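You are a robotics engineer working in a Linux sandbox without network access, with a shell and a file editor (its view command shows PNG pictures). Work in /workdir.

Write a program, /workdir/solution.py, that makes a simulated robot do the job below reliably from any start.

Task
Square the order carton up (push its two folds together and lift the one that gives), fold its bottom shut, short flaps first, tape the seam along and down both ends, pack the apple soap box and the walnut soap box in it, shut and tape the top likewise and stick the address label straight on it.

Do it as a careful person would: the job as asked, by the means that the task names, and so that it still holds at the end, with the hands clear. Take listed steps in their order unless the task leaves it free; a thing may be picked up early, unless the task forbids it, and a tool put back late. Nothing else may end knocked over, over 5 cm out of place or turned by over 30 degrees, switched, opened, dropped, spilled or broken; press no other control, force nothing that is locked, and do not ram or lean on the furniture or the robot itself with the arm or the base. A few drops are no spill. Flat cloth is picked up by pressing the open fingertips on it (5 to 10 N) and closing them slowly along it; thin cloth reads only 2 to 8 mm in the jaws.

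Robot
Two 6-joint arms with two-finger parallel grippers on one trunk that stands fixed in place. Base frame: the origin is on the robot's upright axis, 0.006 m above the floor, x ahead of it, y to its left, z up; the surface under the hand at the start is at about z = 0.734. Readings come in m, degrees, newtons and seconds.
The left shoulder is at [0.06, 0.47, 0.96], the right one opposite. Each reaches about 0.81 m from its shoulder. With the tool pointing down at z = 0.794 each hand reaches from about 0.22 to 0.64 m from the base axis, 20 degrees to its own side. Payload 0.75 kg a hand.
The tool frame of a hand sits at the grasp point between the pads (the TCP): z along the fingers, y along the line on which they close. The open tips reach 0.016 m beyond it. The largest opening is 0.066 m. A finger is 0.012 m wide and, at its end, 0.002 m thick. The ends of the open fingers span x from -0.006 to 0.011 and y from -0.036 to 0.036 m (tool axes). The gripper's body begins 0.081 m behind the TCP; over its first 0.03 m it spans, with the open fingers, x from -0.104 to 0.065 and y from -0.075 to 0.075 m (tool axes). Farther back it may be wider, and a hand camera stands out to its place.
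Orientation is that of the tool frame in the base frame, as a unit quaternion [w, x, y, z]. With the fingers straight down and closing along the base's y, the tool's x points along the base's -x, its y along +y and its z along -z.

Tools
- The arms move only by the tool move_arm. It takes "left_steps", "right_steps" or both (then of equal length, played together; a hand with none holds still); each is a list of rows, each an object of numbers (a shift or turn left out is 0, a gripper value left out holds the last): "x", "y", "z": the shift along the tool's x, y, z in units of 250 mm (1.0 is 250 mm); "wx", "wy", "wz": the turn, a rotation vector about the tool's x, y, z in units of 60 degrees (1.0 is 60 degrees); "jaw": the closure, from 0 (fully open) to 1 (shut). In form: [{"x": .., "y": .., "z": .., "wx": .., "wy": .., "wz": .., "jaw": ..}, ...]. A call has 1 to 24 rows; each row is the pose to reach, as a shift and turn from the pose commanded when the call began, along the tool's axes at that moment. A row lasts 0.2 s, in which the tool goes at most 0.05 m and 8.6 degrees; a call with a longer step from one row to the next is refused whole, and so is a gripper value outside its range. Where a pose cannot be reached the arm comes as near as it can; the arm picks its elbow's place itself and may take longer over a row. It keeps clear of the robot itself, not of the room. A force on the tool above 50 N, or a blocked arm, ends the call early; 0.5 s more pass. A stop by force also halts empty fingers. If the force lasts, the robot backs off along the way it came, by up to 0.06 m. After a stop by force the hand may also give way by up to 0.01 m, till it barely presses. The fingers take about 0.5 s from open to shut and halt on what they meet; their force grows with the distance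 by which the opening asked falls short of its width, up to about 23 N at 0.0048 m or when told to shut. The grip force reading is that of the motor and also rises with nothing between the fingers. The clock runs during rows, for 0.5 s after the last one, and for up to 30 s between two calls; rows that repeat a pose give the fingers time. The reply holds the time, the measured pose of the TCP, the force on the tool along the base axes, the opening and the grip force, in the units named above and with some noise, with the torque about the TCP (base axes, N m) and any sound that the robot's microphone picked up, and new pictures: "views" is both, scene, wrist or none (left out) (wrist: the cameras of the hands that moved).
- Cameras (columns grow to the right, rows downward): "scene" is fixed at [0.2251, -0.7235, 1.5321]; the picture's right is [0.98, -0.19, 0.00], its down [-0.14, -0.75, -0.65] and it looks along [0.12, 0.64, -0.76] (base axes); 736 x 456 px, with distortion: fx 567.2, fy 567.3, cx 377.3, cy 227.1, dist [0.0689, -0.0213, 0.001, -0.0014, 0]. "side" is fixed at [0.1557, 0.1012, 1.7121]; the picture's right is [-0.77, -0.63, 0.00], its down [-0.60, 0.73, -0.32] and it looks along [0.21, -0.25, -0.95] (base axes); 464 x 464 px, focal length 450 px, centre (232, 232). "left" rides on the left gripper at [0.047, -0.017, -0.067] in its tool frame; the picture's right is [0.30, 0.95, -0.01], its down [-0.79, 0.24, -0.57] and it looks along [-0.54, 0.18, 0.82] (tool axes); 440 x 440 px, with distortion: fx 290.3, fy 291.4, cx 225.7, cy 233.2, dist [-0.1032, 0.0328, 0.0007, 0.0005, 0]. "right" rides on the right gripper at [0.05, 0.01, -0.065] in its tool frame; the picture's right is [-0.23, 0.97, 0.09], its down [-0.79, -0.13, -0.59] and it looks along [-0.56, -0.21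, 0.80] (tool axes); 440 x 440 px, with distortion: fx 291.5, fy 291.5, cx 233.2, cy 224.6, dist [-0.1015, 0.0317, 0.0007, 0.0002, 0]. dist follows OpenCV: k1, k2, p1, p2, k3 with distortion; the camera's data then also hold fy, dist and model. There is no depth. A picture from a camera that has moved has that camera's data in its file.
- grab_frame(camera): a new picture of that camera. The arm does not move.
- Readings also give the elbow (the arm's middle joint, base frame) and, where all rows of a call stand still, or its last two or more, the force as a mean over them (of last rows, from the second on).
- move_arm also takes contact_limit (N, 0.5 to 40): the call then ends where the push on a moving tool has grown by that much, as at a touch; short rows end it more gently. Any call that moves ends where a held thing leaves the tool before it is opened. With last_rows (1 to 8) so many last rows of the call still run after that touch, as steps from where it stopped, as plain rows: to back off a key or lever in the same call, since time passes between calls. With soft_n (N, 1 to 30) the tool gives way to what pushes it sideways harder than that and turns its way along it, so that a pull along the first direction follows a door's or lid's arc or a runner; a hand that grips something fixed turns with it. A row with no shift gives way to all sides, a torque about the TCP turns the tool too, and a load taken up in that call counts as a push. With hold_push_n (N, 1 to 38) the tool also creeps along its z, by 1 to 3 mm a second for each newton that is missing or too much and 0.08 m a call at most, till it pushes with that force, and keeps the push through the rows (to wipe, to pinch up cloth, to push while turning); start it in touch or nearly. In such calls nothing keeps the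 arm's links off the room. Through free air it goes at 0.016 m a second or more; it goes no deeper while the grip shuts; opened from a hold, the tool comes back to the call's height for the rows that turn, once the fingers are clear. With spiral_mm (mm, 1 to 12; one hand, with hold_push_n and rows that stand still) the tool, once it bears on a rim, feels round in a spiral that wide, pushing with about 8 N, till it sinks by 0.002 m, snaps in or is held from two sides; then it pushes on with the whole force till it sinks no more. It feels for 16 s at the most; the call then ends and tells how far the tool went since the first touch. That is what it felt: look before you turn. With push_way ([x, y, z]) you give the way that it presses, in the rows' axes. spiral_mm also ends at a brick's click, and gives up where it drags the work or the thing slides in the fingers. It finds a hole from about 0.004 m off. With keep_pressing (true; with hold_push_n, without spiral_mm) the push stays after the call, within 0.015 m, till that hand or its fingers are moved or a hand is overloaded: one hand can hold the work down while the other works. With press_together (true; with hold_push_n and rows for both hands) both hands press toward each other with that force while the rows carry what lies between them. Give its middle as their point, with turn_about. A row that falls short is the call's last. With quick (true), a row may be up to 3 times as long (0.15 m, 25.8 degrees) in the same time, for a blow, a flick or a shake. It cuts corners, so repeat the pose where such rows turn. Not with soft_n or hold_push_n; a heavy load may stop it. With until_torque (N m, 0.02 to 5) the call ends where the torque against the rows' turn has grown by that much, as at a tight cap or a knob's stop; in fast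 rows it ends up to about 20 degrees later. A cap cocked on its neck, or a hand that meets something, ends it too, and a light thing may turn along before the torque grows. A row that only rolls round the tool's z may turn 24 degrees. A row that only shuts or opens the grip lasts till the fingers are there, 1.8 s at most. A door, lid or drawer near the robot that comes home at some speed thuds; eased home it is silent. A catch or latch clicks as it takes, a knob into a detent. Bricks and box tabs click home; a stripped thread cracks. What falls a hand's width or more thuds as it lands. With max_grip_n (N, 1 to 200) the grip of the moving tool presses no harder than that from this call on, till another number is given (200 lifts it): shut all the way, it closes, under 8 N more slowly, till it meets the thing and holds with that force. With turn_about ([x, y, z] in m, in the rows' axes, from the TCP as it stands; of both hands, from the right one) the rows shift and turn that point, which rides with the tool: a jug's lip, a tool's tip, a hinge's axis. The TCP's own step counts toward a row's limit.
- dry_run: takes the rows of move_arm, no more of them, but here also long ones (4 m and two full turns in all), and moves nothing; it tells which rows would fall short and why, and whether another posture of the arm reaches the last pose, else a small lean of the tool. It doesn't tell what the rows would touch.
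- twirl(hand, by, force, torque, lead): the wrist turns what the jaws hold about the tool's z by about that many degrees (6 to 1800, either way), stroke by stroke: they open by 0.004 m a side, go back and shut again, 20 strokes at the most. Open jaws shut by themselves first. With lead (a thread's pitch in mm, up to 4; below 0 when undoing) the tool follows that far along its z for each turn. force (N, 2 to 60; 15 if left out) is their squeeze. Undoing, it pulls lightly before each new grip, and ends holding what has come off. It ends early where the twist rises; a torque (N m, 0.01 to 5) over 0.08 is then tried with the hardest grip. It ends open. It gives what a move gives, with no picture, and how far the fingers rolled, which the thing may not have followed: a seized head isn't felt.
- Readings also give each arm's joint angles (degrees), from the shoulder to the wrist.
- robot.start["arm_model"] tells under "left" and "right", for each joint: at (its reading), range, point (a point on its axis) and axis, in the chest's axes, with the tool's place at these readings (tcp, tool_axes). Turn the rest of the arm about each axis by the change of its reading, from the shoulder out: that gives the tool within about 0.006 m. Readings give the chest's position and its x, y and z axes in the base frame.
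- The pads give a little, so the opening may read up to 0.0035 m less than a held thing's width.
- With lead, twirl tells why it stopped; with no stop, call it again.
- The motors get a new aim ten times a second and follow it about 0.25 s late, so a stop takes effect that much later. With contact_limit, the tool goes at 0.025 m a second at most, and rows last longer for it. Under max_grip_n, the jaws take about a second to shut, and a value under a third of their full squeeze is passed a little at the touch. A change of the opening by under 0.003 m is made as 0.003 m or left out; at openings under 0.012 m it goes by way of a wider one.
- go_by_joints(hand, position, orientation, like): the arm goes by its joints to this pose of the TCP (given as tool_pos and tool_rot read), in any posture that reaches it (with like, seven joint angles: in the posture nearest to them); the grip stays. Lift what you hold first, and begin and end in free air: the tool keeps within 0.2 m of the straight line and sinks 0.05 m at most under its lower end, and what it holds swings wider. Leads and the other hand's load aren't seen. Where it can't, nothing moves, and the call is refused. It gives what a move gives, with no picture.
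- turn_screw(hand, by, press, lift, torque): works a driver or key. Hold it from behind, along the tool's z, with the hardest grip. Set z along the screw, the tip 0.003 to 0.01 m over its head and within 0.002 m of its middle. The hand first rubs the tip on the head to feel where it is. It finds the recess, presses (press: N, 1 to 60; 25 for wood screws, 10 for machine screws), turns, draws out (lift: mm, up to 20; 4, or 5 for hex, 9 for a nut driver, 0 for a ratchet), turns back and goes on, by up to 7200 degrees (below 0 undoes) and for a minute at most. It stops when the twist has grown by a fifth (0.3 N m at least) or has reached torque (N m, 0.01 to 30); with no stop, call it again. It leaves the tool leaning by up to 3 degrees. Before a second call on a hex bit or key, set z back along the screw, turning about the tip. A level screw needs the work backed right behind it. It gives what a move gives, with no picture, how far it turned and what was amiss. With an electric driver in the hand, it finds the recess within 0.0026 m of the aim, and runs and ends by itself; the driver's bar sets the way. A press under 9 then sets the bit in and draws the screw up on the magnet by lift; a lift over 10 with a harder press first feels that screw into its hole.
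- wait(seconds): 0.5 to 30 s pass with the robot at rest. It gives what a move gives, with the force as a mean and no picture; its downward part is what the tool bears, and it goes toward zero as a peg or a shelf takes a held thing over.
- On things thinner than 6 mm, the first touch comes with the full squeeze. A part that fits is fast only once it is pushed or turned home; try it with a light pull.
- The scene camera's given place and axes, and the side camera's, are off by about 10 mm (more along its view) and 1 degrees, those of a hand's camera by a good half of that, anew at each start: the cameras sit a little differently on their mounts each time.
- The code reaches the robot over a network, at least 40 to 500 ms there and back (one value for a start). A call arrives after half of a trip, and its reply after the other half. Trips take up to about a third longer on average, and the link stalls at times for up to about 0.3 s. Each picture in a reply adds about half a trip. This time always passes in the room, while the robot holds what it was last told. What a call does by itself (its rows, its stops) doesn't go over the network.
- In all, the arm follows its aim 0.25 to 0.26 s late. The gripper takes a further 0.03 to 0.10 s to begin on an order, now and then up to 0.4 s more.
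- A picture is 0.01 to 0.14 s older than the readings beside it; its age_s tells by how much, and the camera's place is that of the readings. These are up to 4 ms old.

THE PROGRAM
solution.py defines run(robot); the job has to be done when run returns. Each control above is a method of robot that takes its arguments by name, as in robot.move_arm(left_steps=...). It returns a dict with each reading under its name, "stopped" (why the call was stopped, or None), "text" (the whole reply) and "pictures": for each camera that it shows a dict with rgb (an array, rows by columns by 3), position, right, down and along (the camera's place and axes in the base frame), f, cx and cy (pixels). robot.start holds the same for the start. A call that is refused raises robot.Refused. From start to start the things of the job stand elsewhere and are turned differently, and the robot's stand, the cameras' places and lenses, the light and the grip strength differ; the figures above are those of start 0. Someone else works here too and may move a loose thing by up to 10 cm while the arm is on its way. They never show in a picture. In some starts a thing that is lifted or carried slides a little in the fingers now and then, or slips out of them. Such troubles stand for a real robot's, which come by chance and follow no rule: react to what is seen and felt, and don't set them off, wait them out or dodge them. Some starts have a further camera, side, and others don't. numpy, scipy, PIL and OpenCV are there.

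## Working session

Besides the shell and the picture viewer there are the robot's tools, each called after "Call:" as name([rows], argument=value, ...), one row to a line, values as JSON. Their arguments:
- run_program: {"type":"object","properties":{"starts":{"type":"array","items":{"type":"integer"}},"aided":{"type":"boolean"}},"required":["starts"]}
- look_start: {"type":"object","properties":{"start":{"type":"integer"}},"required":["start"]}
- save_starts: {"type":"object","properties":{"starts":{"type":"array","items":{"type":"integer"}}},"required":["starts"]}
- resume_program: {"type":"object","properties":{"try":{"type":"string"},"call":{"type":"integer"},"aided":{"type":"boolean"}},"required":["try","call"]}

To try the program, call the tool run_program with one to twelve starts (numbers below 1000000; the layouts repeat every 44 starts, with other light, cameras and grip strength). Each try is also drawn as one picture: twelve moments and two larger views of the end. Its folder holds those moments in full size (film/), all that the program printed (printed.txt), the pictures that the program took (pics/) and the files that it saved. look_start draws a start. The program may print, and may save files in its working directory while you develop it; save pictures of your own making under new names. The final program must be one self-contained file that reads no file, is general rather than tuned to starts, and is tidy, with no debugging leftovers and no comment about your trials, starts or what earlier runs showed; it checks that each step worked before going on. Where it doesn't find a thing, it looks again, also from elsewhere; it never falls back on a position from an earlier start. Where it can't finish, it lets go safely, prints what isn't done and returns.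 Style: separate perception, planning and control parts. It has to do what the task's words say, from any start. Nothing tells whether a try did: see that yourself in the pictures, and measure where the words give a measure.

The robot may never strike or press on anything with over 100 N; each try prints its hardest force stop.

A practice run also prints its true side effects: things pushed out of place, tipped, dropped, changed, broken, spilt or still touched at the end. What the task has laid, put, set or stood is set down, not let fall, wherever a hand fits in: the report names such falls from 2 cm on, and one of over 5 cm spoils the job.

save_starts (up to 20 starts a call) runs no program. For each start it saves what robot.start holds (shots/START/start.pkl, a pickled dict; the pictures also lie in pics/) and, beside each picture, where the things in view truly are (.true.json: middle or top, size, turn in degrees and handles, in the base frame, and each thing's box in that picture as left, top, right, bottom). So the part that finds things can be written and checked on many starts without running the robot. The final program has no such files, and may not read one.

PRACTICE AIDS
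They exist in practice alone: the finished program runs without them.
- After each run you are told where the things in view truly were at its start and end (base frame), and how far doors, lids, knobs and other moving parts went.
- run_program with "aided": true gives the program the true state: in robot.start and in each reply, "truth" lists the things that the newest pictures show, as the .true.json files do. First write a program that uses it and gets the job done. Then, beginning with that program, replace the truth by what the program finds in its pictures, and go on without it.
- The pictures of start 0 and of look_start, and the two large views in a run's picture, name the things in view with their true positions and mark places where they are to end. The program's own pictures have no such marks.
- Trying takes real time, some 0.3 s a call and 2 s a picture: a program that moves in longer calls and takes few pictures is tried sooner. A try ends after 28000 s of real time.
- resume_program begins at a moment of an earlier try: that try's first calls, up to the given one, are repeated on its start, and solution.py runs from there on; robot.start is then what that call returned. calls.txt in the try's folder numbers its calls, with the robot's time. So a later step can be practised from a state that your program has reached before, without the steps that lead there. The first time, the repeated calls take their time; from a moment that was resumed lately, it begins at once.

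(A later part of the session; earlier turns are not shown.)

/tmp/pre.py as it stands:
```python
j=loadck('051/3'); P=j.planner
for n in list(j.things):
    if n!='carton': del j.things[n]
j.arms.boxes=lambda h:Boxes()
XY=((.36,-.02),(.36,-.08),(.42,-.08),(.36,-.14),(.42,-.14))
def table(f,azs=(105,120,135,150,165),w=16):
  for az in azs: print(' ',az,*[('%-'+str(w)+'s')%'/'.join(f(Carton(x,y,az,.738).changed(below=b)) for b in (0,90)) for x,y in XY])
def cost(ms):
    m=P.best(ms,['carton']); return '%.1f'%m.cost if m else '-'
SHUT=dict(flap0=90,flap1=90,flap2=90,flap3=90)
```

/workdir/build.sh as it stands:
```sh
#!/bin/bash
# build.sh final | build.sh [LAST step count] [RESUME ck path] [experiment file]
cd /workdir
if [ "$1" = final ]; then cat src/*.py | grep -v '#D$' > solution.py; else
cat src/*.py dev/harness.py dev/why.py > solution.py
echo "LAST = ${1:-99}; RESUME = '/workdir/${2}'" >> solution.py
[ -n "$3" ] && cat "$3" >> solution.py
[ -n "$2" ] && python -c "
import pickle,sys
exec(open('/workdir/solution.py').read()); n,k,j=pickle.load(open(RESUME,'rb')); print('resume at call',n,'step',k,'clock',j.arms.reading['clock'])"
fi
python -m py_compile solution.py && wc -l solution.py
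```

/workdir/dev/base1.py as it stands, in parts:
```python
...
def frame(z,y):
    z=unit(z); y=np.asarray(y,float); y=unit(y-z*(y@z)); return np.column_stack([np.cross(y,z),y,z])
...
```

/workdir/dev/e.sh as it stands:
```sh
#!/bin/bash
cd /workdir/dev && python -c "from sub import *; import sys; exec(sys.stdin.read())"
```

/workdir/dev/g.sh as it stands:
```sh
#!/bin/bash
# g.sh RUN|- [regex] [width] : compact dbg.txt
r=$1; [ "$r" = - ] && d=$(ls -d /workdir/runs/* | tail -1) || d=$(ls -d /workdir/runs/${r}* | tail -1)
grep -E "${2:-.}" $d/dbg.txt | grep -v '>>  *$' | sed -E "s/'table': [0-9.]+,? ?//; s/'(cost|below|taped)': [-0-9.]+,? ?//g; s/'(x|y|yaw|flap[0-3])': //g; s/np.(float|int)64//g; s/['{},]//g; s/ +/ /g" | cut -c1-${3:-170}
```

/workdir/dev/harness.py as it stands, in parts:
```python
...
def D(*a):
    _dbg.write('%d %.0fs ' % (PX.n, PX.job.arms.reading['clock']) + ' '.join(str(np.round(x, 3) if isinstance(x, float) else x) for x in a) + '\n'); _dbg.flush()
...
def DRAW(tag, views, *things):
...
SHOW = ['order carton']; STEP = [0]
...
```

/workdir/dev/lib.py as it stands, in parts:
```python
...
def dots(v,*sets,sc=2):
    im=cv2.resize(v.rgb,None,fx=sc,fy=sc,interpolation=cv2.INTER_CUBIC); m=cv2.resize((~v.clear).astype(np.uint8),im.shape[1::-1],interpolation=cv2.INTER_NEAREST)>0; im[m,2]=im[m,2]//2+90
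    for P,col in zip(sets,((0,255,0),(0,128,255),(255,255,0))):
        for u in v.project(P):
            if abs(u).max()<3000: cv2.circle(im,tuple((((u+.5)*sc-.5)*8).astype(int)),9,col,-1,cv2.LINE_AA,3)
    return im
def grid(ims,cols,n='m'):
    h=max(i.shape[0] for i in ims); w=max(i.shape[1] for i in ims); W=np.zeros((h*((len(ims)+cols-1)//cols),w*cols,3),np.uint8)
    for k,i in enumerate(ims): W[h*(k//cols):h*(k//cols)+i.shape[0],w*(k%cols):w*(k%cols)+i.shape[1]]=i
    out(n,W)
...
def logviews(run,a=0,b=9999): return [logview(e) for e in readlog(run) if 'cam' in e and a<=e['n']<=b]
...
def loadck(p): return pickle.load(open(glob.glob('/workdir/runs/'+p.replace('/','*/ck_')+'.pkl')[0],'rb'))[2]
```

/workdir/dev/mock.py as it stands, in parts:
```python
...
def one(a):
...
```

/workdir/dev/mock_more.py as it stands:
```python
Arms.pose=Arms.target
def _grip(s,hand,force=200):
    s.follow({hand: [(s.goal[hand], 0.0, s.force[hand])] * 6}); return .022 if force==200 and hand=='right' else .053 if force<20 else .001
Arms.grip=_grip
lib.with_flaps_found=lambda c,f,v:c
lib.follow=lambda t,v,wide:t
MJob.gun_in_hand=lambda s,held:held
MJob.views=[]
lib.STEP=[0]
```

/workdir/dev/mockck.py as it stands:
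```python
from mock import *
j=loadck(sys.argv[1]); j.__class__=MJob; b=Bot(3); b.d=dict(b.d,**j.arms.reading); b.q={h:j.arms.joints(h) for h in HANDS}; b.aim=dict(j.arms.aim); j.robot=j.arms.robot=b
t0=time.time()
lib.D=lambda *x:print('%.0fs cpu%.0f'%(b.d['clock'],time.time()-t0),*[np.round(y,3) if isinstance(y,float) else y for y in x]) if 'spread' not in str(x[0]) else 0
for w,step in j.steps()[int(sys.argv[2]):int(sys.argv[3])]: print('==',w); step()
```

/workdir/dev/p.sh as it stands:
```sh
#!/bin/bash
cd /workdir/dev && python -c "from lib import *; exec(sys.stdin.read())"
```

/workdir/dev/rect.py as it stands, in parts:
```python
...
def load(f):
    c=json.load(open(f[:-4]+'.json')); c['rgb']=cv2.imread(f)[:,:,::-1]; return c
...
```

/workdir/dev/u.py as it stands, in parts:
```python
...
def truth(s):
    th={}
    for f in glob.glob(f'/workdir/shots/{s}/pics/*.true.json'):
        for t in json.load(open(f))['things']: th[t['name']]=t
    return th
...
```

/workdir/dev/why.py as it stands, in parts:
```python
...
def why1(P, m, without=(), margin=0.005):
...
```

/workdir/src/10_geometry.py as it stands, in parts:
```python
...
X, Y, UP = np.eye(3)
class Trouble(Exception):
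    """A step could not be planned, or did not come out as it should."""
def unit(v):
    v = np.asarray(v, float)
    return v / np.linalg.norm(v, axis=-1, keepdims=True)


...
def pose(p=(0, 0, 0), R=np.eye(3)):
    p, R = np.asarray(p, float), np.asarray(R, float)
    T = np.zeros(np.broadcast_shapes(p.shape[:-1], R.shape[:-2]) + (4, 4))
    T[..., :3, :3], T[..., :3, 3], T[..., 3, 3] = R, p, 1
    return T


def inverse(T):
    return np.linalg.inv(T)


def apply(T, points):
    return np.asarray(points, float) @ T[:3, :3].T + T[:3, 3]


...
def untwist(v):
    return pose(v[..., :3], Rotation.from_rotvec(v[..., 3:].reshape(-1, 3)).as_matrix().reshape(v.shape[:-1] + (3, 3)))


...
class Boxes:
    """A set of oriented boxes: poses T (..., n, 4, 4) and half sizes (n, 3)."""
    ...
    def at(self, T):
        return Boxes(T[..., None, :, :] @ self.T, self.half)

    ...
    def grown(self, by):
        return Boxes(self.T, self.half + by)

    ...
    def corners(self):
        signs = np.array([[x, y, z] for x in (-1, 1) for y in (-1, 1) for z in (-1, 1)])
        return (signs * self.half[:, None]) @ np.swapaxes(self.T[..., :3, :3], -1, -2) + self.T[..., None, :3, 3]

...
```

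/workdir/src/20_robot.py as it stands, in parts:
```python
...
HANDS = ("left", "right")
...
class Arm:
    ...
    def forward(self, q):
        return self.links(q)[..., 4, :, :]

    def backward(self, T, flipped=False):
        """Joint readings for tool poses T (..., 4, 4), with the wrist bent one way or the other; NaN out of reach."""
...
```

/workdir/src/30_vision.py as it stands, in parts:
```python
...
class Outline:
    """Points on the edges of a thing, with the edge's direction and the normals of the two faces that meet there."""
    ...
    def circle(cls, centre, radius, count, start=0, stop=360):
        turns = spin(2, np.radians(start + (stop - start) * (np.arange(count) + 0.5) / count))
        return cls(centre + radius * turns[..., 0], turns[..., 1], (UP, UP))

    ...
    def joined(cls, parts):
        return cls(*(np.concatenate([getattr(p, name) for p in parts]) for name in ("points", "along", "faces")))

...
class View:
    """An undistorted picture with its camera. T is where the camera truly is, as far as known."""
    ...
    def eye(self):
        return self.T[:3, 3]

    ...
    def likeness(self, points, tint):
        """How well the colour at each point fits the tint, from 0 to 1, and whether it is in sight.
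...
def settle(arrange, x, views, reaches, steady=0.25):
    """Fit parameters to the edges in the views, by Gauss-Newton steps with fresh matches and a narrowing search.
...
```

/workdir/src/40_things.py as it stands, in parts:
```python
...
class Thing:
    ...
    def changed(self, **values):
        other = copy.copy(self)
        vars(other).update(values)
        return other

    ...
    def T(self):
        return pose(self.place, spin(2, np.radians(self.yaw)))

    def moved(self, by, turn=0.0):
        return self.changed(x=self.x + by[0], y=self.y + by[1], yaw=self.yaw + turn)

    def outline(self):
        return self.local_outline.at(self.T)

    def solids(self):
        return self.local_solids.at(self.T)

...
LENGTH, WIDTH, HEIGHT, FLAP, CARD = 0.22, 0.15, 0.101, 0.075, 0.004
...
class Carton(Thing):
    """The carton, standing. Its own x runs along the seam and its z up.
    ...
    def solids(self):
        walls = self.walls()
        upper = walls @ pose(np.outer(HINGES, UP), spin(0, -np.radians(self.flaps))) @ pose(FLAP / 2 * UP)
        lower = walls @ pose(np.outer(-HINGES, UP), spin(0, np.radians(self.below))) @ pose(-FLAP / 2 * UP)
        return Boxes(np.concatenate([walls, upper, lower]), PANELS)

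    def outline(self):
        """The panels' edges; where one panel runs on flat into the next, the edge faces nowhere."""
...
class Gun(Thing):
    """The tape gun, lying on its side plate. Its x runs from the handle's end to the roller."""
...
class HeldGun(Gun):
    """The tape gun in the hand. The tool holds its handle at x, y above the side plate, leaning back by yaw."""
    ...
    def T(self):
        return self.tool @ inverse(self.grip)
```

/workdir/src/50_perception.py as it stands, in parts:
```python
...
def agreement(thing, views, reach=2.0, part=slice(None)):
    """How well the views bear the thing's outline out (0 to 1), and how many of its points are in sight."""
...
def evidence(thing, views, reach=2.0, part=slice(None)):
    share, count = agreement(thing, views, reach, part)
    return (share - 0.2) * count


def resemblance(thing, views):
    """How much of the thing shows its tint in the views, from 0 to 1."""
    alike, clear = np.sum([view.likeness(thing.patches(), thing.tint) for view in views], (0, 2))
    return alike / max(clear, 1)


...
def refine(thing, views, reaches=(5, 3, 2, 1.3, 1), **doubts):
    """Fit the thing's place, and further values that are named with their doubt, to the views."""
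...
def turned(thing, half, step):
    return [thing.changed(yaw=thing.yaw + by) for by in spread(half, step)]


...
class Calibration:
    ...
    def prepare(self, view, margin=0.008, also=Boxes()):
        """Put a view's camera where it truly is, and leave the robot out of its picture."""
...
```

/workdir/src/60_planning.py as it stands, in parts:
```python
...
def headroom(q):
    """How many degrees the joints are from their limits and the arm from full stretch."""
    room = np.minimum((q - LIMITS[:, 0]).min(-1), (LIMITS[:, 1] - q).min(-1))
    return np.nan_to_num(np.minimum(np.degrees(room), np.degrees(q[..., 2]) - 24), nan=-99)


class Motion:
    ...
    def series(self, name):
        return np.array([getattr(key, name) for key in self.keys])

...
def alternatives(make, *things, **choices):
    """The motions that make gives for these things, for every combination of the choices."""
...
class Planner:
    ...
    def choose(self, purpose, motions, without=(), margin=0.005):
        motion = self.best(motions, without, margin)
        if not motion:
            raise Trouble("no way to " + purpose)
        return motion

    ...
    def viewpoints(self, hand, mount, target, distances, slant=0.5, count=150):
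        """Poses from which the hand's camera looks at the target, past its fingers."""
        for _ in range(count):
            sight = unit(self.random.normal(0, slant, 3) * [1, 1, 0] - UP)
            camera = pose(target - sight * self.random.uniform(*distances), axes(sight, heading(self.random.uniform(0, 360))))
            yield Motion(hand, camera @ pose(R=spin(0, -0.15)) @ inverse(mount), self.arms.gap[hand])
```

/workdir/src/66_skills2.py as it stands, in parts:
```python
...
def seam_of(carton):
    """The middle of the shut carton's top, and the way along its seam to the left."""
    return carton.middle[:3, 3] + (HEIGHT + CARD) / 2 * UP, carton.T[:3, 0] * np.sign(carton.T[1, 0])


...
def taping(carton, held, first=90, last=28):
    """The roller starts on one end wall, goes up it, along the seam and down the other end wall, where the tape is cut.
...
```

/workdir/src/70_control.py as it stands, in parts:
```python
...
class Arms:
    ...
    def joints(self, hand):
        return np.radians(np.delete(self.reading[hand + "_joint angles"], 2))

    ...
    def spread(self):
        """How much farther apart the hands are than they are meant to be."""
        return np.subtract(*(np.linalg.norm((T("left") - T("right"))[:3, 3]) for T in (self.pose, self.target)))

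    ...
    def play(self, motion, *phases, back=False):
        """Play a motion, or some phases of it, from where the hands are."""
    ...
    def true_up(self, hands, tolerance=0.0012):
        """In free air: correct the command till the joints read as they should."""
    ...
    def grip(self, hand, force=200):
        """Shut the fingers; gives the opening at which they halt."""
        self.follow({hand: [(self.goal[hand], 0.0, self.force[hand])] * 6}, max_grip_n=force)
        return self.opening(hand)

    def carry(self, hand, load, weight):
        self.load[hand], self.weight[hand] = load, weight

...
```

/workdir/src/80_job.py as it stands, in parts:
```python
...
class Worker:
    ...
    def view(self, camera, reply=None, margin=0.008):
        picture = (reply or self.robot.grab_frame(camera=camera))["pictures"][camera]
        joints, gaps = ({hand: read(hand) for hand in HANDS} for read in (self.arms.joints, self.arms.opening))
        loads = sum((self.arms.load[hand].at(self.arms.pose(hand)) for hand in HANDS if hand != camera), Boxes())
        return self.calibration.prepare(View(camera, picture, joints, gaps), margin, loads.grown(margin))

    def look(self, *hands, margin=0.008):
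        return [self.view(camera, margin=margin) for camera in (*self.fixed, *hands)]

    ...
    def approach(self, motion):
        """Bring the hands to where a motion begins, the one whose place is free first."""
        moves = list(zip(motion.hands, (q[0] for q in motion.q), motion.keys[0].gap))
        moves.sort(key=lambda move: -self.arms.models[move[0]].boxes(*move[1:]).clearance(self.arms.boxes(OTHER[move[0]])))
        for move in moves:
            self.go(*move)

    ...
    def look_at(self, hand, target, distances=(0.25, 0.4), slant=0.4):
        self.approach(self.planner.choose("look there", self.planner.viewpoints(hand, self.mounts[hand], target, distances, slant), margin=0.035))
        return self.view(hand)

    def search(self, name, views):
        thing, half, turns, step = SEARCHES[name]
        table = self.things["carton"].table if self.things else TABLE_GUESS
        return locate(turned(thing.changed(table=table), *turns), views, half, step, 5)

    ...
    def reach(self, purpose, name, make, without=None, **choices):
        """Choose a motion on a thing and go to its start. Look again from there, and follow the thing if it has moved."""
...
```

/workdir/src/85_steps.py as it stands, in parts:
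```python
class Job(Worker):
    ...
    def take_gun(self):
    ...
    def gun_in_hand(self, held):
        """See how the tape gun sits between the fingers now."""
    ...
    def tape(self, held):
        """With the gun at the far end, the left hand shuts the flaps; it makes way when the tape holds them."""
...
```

View /workdir/pics/m.png

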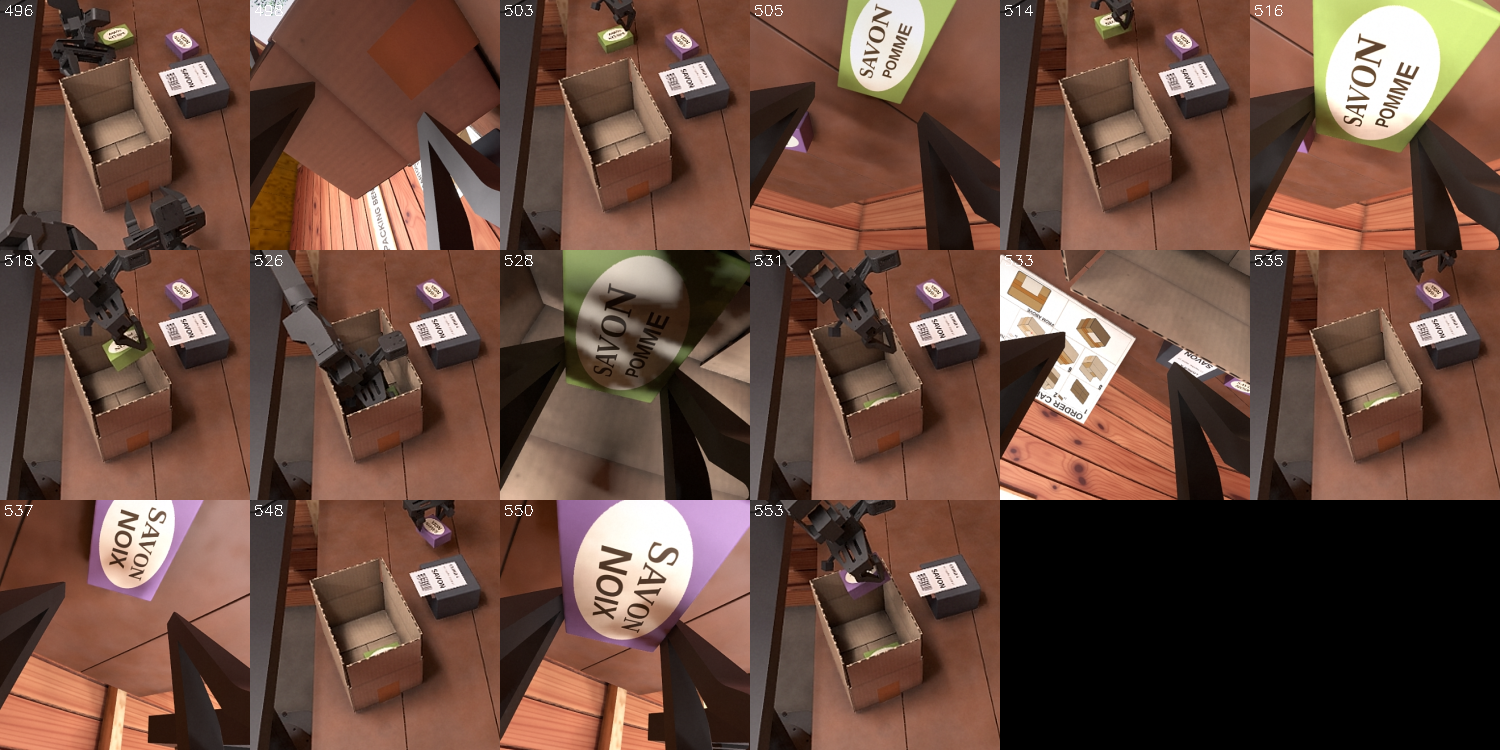

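```bash
cd /workdir; dev/p.sh <<'EOF'
r=Gun.roll
HeldGun.local_outline=Outline.joined([Outline.circle(r+.0235*UP,.0543,130),Outline.circle(r+.0245*UP,.0366,110),Outline.circle(r+.028*UP,.0138,50)])
V=[v for v in logviews('055',283,312)+logviews('056',0,999)+logviews('061',650,670)]
for v in V:
    t=v.truth.get('red tape gun')
    if t and (v.name=='right' or v.n in(659,667,337,377)):
        tool=v.cal.arms['right'].forward(v.joints['right']); h=HeldGun(42,tool); print(v.n,v.name,(apply(inverse(h.T),t['centre'])*1e3).round(),t['tilt'],round(np.degrees(np.arccos(h.T[2,2])),1))
R=[v for v in V if v.name=='right']
v=R[0]; tool=v.cal.arms['right'].forward(v.joints['right']); h=HeldGun(42,tool); T0=v.T
x=settle(lambda x:(h.outline(),h.solids(),[T0@untwist(x*np.repeat([.003,.01],3))]),np.zeros(6),[v],(16,10,6,4,2,1.3,1)); fix=inverse(T0)@v.T; print(x)
ims=[]
for i,v in enumerate(R):
    if i: v.T=v.T@fix
    h=HeldGun(42,v.cal.arms['right'].forward(v.joints['right']))
    c=[refine(o,[v],(16,10,6,4,2,1.3,1),x=.002,y=.002) for o in turned(h,24,8)]
    h=max(c,key=lambda o:evidence(o,[v])); print(v.n,np.round([h.x,h.y,h.yaw],4),np.round(agreement(h,[v]),2),[(round(o.yaw),round(evidence(o,[v]))) for o in c]); ims.append(dots(v,h.outline().points,sc=1)[:260,:330])
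grid(ims,3)
EOF
```

```text
285 right [-1. -1. 27.] 0 0.2
289 right [-1.  0. 26.] 1 1.1
298 right [ 3.  0. 30.] 89 88.7
337 side [ 2. -0. 29.] 91 90.1
377 side [ 4. -2. 29.] 90 90.3
654 right [ 1. -1. 29.] 0 0.5
659 side [ 4. -0. 32.] 92 92.6
667 side [ 4.  0. 33.] 92 92.6
669 right [ 4.  0. 33.] 92 92.6
[-0.3031  0.1725 -1.0579  0.9519 -0.0852 -0.22  ]
285 [-0.0376  0.0286 42.4366] [ 0.93 83.  ] [(38, 18), (42, 60), (42, 60), (42, 60), (47, 24), (48, 14), (67, -45)]
289 [-0.0378  0.0286 42.1801] [ 0.87 83.  ] [(37, 18), (42, 55), (42, 56), (42, 55), (47, 15), (49, 6), (67, -45)]
298 [-0.0384  0.0286 41.9541] [ 0.63 85.  ] [(42, 16), (42, 37), (42, 36), (42, 37), (47, 36), (52, -4), (66, -49)]
654 [-0.0411  0.0311 33.1235] [ 0.34 65.  ] [(33, 9), (47, 8), (47, 7), (46, 6), (46, 7), (58, -20), (67, -37)]
669 [-0.0406  0.03   36.7142] [ 0.35 67.  ] [(33, -1), (37, 10), (46, 7), (46, 7), (46, 9), (60, -24), (67, -44)]
```

View /workdir/pics/m.png

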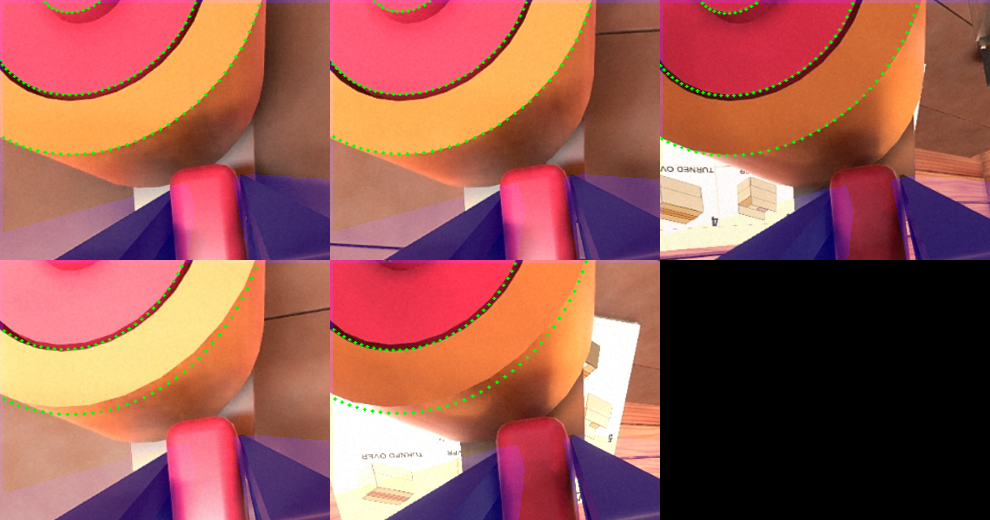

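```bash
cd /workdir; grep -n "^def apply" -A3 src/10_geometry.py; dev/e.sh <<'EOF'
sub(40,"0.0543, 50)","0.0535, 40)")
cut(40,'    def __init__(self, yaw, tool','    @property\n    def grip','''    tint = (-3, -0.4), (-0.06, 2), (0, 9)

    def __init__(self, yaw):
        self.x, self.y, self.yaw = -0.038, 0.029, yaw

''')
sub(40,'''    @property
    def T(self):
        return self.tool @ inverse(self.grip)
''','''    @property
    def T(self):
        """Its pose in the tool's frame."""
        return inverse(self.grip)
''')
sub(50,"def convincing(",'''def shifted_in_hand(held, mount, before, now):
    """How the tape gun sits in the hand now, from how its red parts have moved since it sat as held says."""
    grid = np.array(list(product(spread(0.08, 0.0021), spread(0.06, 0.0033), [0])))
    hub = grid[abs(np.linalg.norm((grid - Gun.roll)[:, :2], axis=1) - 0.036) < 0.012] + 0.0535 * UP
    handle = grid[(abs(grid[:, :2] + (0.027, 0.0173)) < (0.021, 0.014)).all(1)] + 0.041 * UP
    points = np.vstack([hub, handle, handle + 0.001 * X])
    red, clear = before.likeness(apply(before.T @ inverse(mount) @ held.T, points), held.tint)

    def misfit(other):
        seen, both = now.likeness(apply(now.T @ inverse(mount) @ other.T, points[clear]), held.tint)
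        doubt = abs(other.x - held.x) + 3 * abs(other.y - held.y) + abs(other.yaw - held.yaw) / 1000
        return (abs(seen - red[clear]).astype(float) @ both + 5) / (both.sum() + 1) + doubt

    best = held
    for slide, lift, turn in ((0.02, 0, 40), (0.006, 0.004, 6), (0.002, 0.002, 2)):
        best = min((best.moved(by, angle) for *by, angle in product(spread(slide, slide / 4), spread(lift, 0.002), spread(turn, turn / 8))), key=misfit)
    D("held", best.x, best.y, best.yaw, misfit(best), misfit(held))  #D
    return best


def convincing(''')
cut(85,"    def take_gun(","    def put_gun_back",'''    def take_gun(self):
        motion = self.reach("take the tape gun", "gun", taking_gun, held=[HeldGun(lean) for lean in (42, 35, 28, 20)])
        self.arms.play(motion, 0)
        self.arms.true_up(["right"])
        if not 0.016 < self.arms.grip("right") < 0.028:
            raise Trouble("the tape gun's handle is not between the fingers")
        self.gun_home, self.gun_taken = self.things.pop("gun"), (motion.choice["held"], self.mounts["right"], self.view("right"))
        self.arms.carry("right", motion.choice["held"].solids(), 3.5)
        self.arms.play(motion, 1)

    def held_gun(self):
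        held = shifted_in_hand(*self.gun_taken, self.view("right"))
        self.arms.load["right"] = held.solids()
        return held

''')
sub(85,"    gun_home = None\n","    gun_home = gun_taken = None  # where it lay, and how it sat in the hand at first\n")
sub(85,"def tape(self, held):","def tape(self):")
sub(85,'''[taping(self.things["carton"], held)], ["carton"]))''','''alternatives(carton=[self.things["carton"]], held=[self.held_gun()], **TAPING), ["carton"]))''')
sub(85,'''[taping(carton, self.gun_in_hand(held))], ["carton", "left"], margin=0)''','''alternatives(carton=[carton], held=[self.held_gun()], **TAPING), ["carton", "left"], 0)''')
sub(85,"        self.tape(self.take_gun())\n","        self.take_gun()\n        self.tape()\n")
sub(66,"def taping(carton, held, first=90, last=28):","def taping(carton, held, first, last):")
sub(66,"first, clear=0.03))","first, clear=0.03), cost=0.1 * (abs(first - 90) + abs(last - 28)))")
sub(66,"motion.load[\"right\"] = Gun.local_solids.at(inverse(grip))","motion.load[\"right\"] = held.solids()")
sub(66,"Gun.local_solids.grown(-0.008).at(inverse(held.grip))","held.solids().grown(-0.008)")
sub(66,"PACKING_GRIP =","TAPING = dict(make=taping, first=(90, 84), last=(28, 34))\nPACKING_GRIP =")
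sub(66,"dict(make=taping, held=[HeldGun(42)])","dict(TAPING, held=[HeldGun(42)])")
EOF
dev/p.sh <<'EOF'
R=[v for v in logviews('055',283,312)+logviews('061',650,670) if v.name=='right']; j=loadck('061/long10')
t0=time.time()
for v in R: shifted_in_hand(HeldGun(42),j.mounts['right'],R[0],v)
shifted_in_hand(HeldGun(42),j.mounts['right'],R[3],R[4]); print(time.time()-t0)
exec(open('/tmp/pre.py').read())
for x,y in((.42,-.09),(.39,-.09),(.42,-.12)):
 for az in (130,135,140,145):
  c=Carton(x,y,az,.738).changed(below=90); o=[]
  for pv in (28,35,42,50,60,70):
    m=taping(c,HeldGun(pv),90,28); r=why1(P,m,('carton',*HANDS))
    q=max((P.arms.models['right'].backward(m.series('T')[:,0],f) for f in(0,1)),key=lambda q:(headroom(q)>3).sum()); o.append('%-12s %2d'%(r,headroom(q).argmin()-len(q)))
  print(x,y,az,*o,sep=' | ')
EOF
```

```text
77:def apply(T, points):
78-    return np.asarray(points, float) @ T[:3, :3].T + T[:3, 3]
79-
80-
held -0.038 0.029 42.0 0.011160714285714286 0.011160714285714286
held -0.038 0.029 42.0 0.014970523970467704 0.014970523970467704
held -0.038 0.029 42.0 0.023271909416663728 0.023271909416663728
held -0.040999999999999995 0.029000000000000005 39.0 0.04545369811719685 0.11403365849915234
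held -0.041499999999999995 0.028999999999999998 30.0 0.06088474157842667 0.09011340141296387
held -0.038 0.029 42.0 0.047182832445417135 0.047182832445417135
0.7700960636138916
0.42 | -0.09 | 130 | jump         -8 | ok           -8 | ok           -8 | r reach p2   -12 | r reach p2   -14 | r reach p2   -15
0.42 | -0.09 | 135 | jump         -8 | ok           -8 | ok           -8 | ok           -8 | r reach p2   -13 | r reach p2   -14
0.42 | -0.09 | 140 | jump         -8 | ok           -8 | ok           -8 | ok           -8 | ok           -8 | r reach p2   -13
0.42 | -0.09 | 145 | jump         -8 | jump         -8 | ok           -8 | ok           -8 | ok           -8 | ok           -8
0.39 | -0.09 | 130 | jump         -8 | ok           -8 | ok           -8 | r reach p2   -12 | r reach p2   -14 | r reach p2   -15
0.39 | -0.09 | 135 | jump         -8 | ok           -8 | ok           -8 | ok           -8 | r reach p2   -13 | r reach p2   -14
0.39 | -0.09 | 140 | jump         -8 | ok           -8 | ok           -8 | ok           -8 | ok           -8 | r reach p2   -13
0.39 | -0.09 | 145 | jump         -8 | ok           -8 | ok           -8 | ok           -8 | ok           -8 | ok           -8
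0.42 | -0.12 | 130 | jump         -8 | ok           -8 | ok           -8 | ok           -8 | r reach p2   -13 | r reach p2   -14
0.42 | -0.12 | 135 | jump         -8 | ok           -8 | ok           -8 | ok           -8 | ok           -8 | r reach p2   -13
0.42 | -0.12 | 140 | jump         -8 | ok           -8 | ok           -8 | ok           -8 | ok           -8 | ok           -8
0.42 | -0.12 | 145 | jump         -8 | jump         -8 | ok           -8 | ok           -8 | ok           -8 | ok           -8
```

```bash
cd /workdir; dev/e.sh <<'EOF'
cut(50,"def shifted_in_hand(","def convincing(","")
cut(40,'    tint = (-3, -0.4), (-0.06, 2)','    @property\n    def grip','''    tool = np.eye(4)

    def __init__(self, yaw):
        self.x, self.y, self.yaw = -0.038, 0.029, yaw

''')
sub(40,'''        """Its pose in the tool's frame."""
        return inverse(self.grip)
''','''        return self.tool @ inverse(self.grip)
''')
cut(80,"        loads = sum(","    def look(","        return self.calibration.prepare(View(camera, picture, joints, gaps), margin)\n\n")
sub(50,"margin=0.008, also=Boxes()):","margin=0.008):")
sub(50,", also.corners()]","]")
sub(60,"slant=0.5, count=150):","slant=0.5, count=150, way=-UP):")
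sub(60,"* [1, 1, 0] - UP)","* [1, 1, 0] + way)")
sub(60,"looks at the target, past its fingers","looks at the target, past its fingers and roughly this way")
cut(80,"    def look_at(","    def search(",'''    def look_at(self, hand, target, distances=(0.25, 0.4), slant=0.4, way=-UP):
        poses = self.planner.viewpoints(hand, self.mounts[hand], target, distances, slant, 250, way)
        self.approach(self.planner.choose("look there", poses, margin=0.03))
        return self.view(hand)

''')
sub(85,'''        self.gun_home, self.gun_taken = self.things.pop("gun"), (motion.choice["held"], self.mounts["right"], self.view("right"))
        self.arms.carry("right", motion.choice["held"].solids(), 3.5)
''','''        self.gun_home, self.held = self.things.pop("gun"), motion.choice["held"]
        self.arms.carry("right", self.held.solids(), 3.5)
''')
sub(85,"    gun_home = gun_taken = None  # where it lay, and how it sat in the hand at first\n","    gun_home = held = None  # where it lay, and how it sits in the hand\n")
cut(85,"    def held_gun(","    def put_gun_back",'''    def measure_gun(self):
        """The left hand looks how the tape gun sits in the right one."""
        held, ahead = self.held.changed(tool=self.arms.pose("right")), seam_of(self.things["carton"])[1]
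        for _ in range(3):
            views = [self.look_at("left", apply(held.T, Gun.roll), (0.27, 0.34), 0.15, unit(-ahead - 0.6 * held.T[:3, 2] - 0.7 * UP))] + self.look()
            found = max((refine(other, views, (9, 6, 4, 2, 1.3, 1), y=0.005) for other in turned(held.moved((0, 0), 14), 21, 7)),
                        key=lambda other: evidence(other, views))
            D("held", found.x, found.y, found.yaw, [np.round(agreement(found, [v]), 2) for v in views], resemblance(found, views)); DRAW("held", views, found)  #D
            if "red tape gun" in PX.fresh: D("  true middle", (apply(inverse(found.T), PX.truth["red tape gun"]["centre"]) * 1e3 - 29 * UP).round())  #D
            if convincing(found, views):
                self.held = found.changed(tool=np.eye(4))
                self.arms.load["right"] = self.held.solids()
                return
        raise Trouble("the tape gun doesn't sit right in the hand")

    def stroke(self, *without):
        strokes = alternatives(carton=[self.things["carton"]], held=[self.held], **TAPING)
        return self.planner.choose("tape the seam", strokes, ["carton", *without], margin=0)

''')
cut(85,'        self.approach(self.planner.choose("tape the seam"','        astride =','''        self.approach(self.stroke())
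        self.arms.true_up(["right"])
        self.measure_gun()
''')
cut(85,'        stroke = self.planner.choose("tape the seam"','        beside =','        stroke = self.stroke("left")\n')
sub(66,"dict(TAPING, held=[HeldGun(42)])","dict(TAPING, held=[HeldGun(49)], first=[90], last=[28])")
sub(66,"(2 * CARD + above) * UP","(1.3 * CARD + above) * UP")
EOF
sed -i 's/MJob.gun_in_hand=.*/MJob.measure_gun=lambda s:s.look_at("left", apply(s.held.changed(tool=s.arms.pose("right")).T, Gun.roll), (0.27, 0.34), 0.15, unit(-seam_of(s.things["carton"])[1] - 0.6 * s.held.changed(tool=s.arms.pose("right")).T[:3, 2] - 0.7 * UP))/' dev/mock_more.py
cd dev; python mockck.py 061/long10 10 11 2>&1 | cut -c1-160 | tail -8; cd ..;  cat > /tmp/x.py <<'EOF'
SHOW += ['red tape gun']
EOF
./build.sh 11 runs/061_start3/ck_long10.pkl /tmp/x.py
```

```text
== shut and tape the top
830s cpu1   station [ 0.42  -0.095] 138.0 0.1 5.617
830s cpu1   station [ 0.42  -0.095] 130.0 0.66 -
830s cpu1   station [ 0.42  -0.095] 146.0 0.682 5.821
830s cpu1   station [ 0.445 -0.12 ] 138.0 0.831 5.119
830s cpu2 move the carton {'styles': {'left': (150, 33, 33), 'right': (150, 33, 52)}} 4.049
852s cpu2 take the tape gun {} 0.514
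878s cpu2 hold the flaps down {'along': 0.065, 'aside': 0, 'lean': 25, 'swing': 0, 'roll': 1} 0.314
resume at call 641 step 10 clock 829.9
2266 solution.py
```

Call:
resume_program(try="061_start3", call=641, aided=true)

```text
start 3: the program ran to its end; ended at 977 s after 85 calls; force stops 0; side effects: none; picture: runs/062_start3/film.png
truly, at the start (base frame, m): order carton middle [0.403, -0.085, 0.739], turned -82.0 degrees; apple soap box middle [0.366, 0.352, 0.752], turned -157.0 degrees; order carton inside top [0.359, -0.091, 0.816], turned -82.0 degrees; walnut soap box middle [0.364, 0.217, 0.752], turned 119.0 degrees; address label middle [0.533, 0.14, 0.813], turned -75.0 degrees; order carton left bottom flap middle [0.314, -0.062, 0.746], turned to 0.0 degrees (shut 90.0, open 0.0); order carton left wall middle [0.398, -0.05, 0.746], turned to 2.0 degrees (shut 90.0, open 0.0); order carton front bottom flap middle [0.316, -0.098, 0.739], turned to 0.0 degrees (shut 90.0, open 0.0); order carton left top flap middle [0.482, -0.038, 0.746], turned to 0.0 degrees (shut 90.0, open 0.0); order carton front top flap middle [0.491, -0.072, 0.739], turned to 0.0 degrees (shut 90.0, open 0.0); order carton back bottom flap middle [0.337, -0.246, 0.748], turned to 0.0 degrees (shut 90.0, open 0.0); order carton back wall middle [0.425, -0.233, 0.748], turned to 178.0 degrees (shut 90.0, open 0.0); label feeder middle [0.558, 0.146, 0.775], turned -75.0 degrees; order carton right bottom flap middle [0.346, -0.28, 0.742], turned to -0.0 degrees (shut 90.0, open 0.0); order carton right wall middle [0.43, -0.268, 0.742], turned to 2.0 degrees (shut 90.0, open 0.0); order carton back top flap middle [0.513, -0.22, 0.748], turned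 to 0.0 degrees (shut 90.0, open 0.0)
truly, at the end (base frame, m): order carton middle [0.468, -0.035, 0.79], turned -41.0 degrees; address label middle [0.533, 0.14, 0.813], turned -75.0 degrees; red tape gun middle [0.524, -0.51, 0.766], turned 10.0 degrees
truly, parts that move: order carton left bottom flap turns from 90 (shut) to 0 (open) degrees: 0 at the start, 0 to 91.8 on the way, 89.8 at the end; order carton left wall turns from 90 (shut) to 0 (open) degrees: 2 at the start, 2 to 87.5 on the way, 87.5 at the end; order carton front bottom flap turns from 90 (shut) to 0 (open) degrees: 0 at the start, 0 to 90.3 on the way, 90.1 at the end; order carton left top flap turns from 90 (shut) to 0 (open) degrees: 0 at the start, 0 to 156.2 on the way, 92.7 at the end; order carton front top flap turns from 90 (shut) to 0 (open) degrees: 0 at the start, 0 to 90.4 on the way, 90.4 at the end; order carton back bottom flap turns from 90 (shut) to 0 (open) degrees: 0 at the start, 0 to 90.3 on the way, 90.1 at the end; order carton back wall turns from 90 (shut) to 0 (open) degrees: 178 at the start, 92.5 to 178 on the way, 92.5 at the end; order carton right bottom flap turns from 90 (shut) to 0 (open) degrees: -0 at the start, -0 to 92.8 on the way, 89.8 at the end
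clock 976 calls 726 cpu 7
```

```bash
cd /workdir; dev/g.sh - | grep -v "station\|File\|\^\|spread" | head -50; cat dev/v.py | head -8
```

```text
641 830s ===== 10 shut and tape the top
641 830s move the carton styles: left: (150 33 33) right: (150 33 52) 4.049
647 839s see carton 0.419 -0.089 131.1 corner: 93.4 54.7 95.5 52.5 89.6 agr [(0.68 322) (0.74 279) (0.5 89) (0.51 104)] res 0.68 err [-1. 4. 1.] 0.1
660 852s see carton 0.42 -0.095 138.7 corner: 94.1 54.9 96.8 52.5 89.9 agr [(0.7 238) (0.71 282) (0.54 93) (0.42 82)] res 0.72 err [-1. 0. 1.] -0.3
662 858s CK long10
662 858s take the tape gun 0.513
666 863s see gun 0.52 -0.515 4.2 agr [(0.0 0) (0.79 119) (0.79 127)] res 0.75 err [-2. -1. 1.] 0.2
681 889s held -0.04 0.028 41.173 [array([ 0.71 89. ]) array([ 0.82 12. ]) array([0. 0.])] 1.0
681 889s true middle [ 2. 2. -0.]
681 889s hold the flaps down along: 0.065 aside: 0 lean: 25 swing: 0 roll: 1 0.315
685 894s see carton 0.422 -0.096 138.7 corner: 93.2 54.6 97.1 53.3 89.6 agr [(0.6 105) (0.72 195) (0.5 182)] res 0.76 err [ 1. -1. 1.] -0.3
691 900s see carton 0.42 -0.098 139.2 corner: 93.9 90.0 87.0 90.7 89.8 agr [(0.57 77) (0.61 177) (0.36 71)] res 0.81 err [-1. -1. 1.] 0.2
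693 902s ! rip snap rip rip
694 908s ! rip rip rip
697 912s >> Ktf=90 ftf=90 ltf=93 lw=88 rtf=92 (order ca [0.468 -0.035 0.79] -41.0 90) (red tape [0.458 -0.132 0.999] -28.0 91)
704 923s ! rip rip
705 928s ! rip rip snap
706 934s ! rip rip rip
707 939s ! rip
711 948s ! snap
722 969s see gun 0.522 -0.511 9.8 agr [(0.61 7) (0.79 132) (0.68 133)] res 0.89 err [-2. -1. 1.] -0.2
726 976s see carton 0.419 -0.094 138.2 corner: 94.4 90.0 87.0 90.7 89.8 agr [(0.57 329) (0.55 257)] res 0.78 err [-2. 2. 1.] -0.8
726 976s CK 11
import sys,glob,cv2,numpy as np,os
# v.py cols size pattern... : tiles of 500px debug strips (pattern[:i,j] picks tiles), newest run by default
cols,size=int(sys.argv[1]),int(sys.argv[2]); ims=[]; last=sorted(glob.glob('/workdir/runs/*'))[-1].split('/')[-1][:3]
for p in sys.argv[3:]:
    p,_,k=p.partition(':')
    for f in sorted(glob.glob('/workdir/runs/'+(p if '/' in p else last+'*/d'+p)+'*.jpg')):
        im=cv2.imread(f); T=[im[:,i:i+500] for i in range(0,im.shape[1],500)]; ims+=[T[int(i)] for i in k.split(',') if int(i)<len(T)] if k else T
W=np.zeros((size*((len(ims)+cols-1)//cols),size*cols,3),np.uint8)
```

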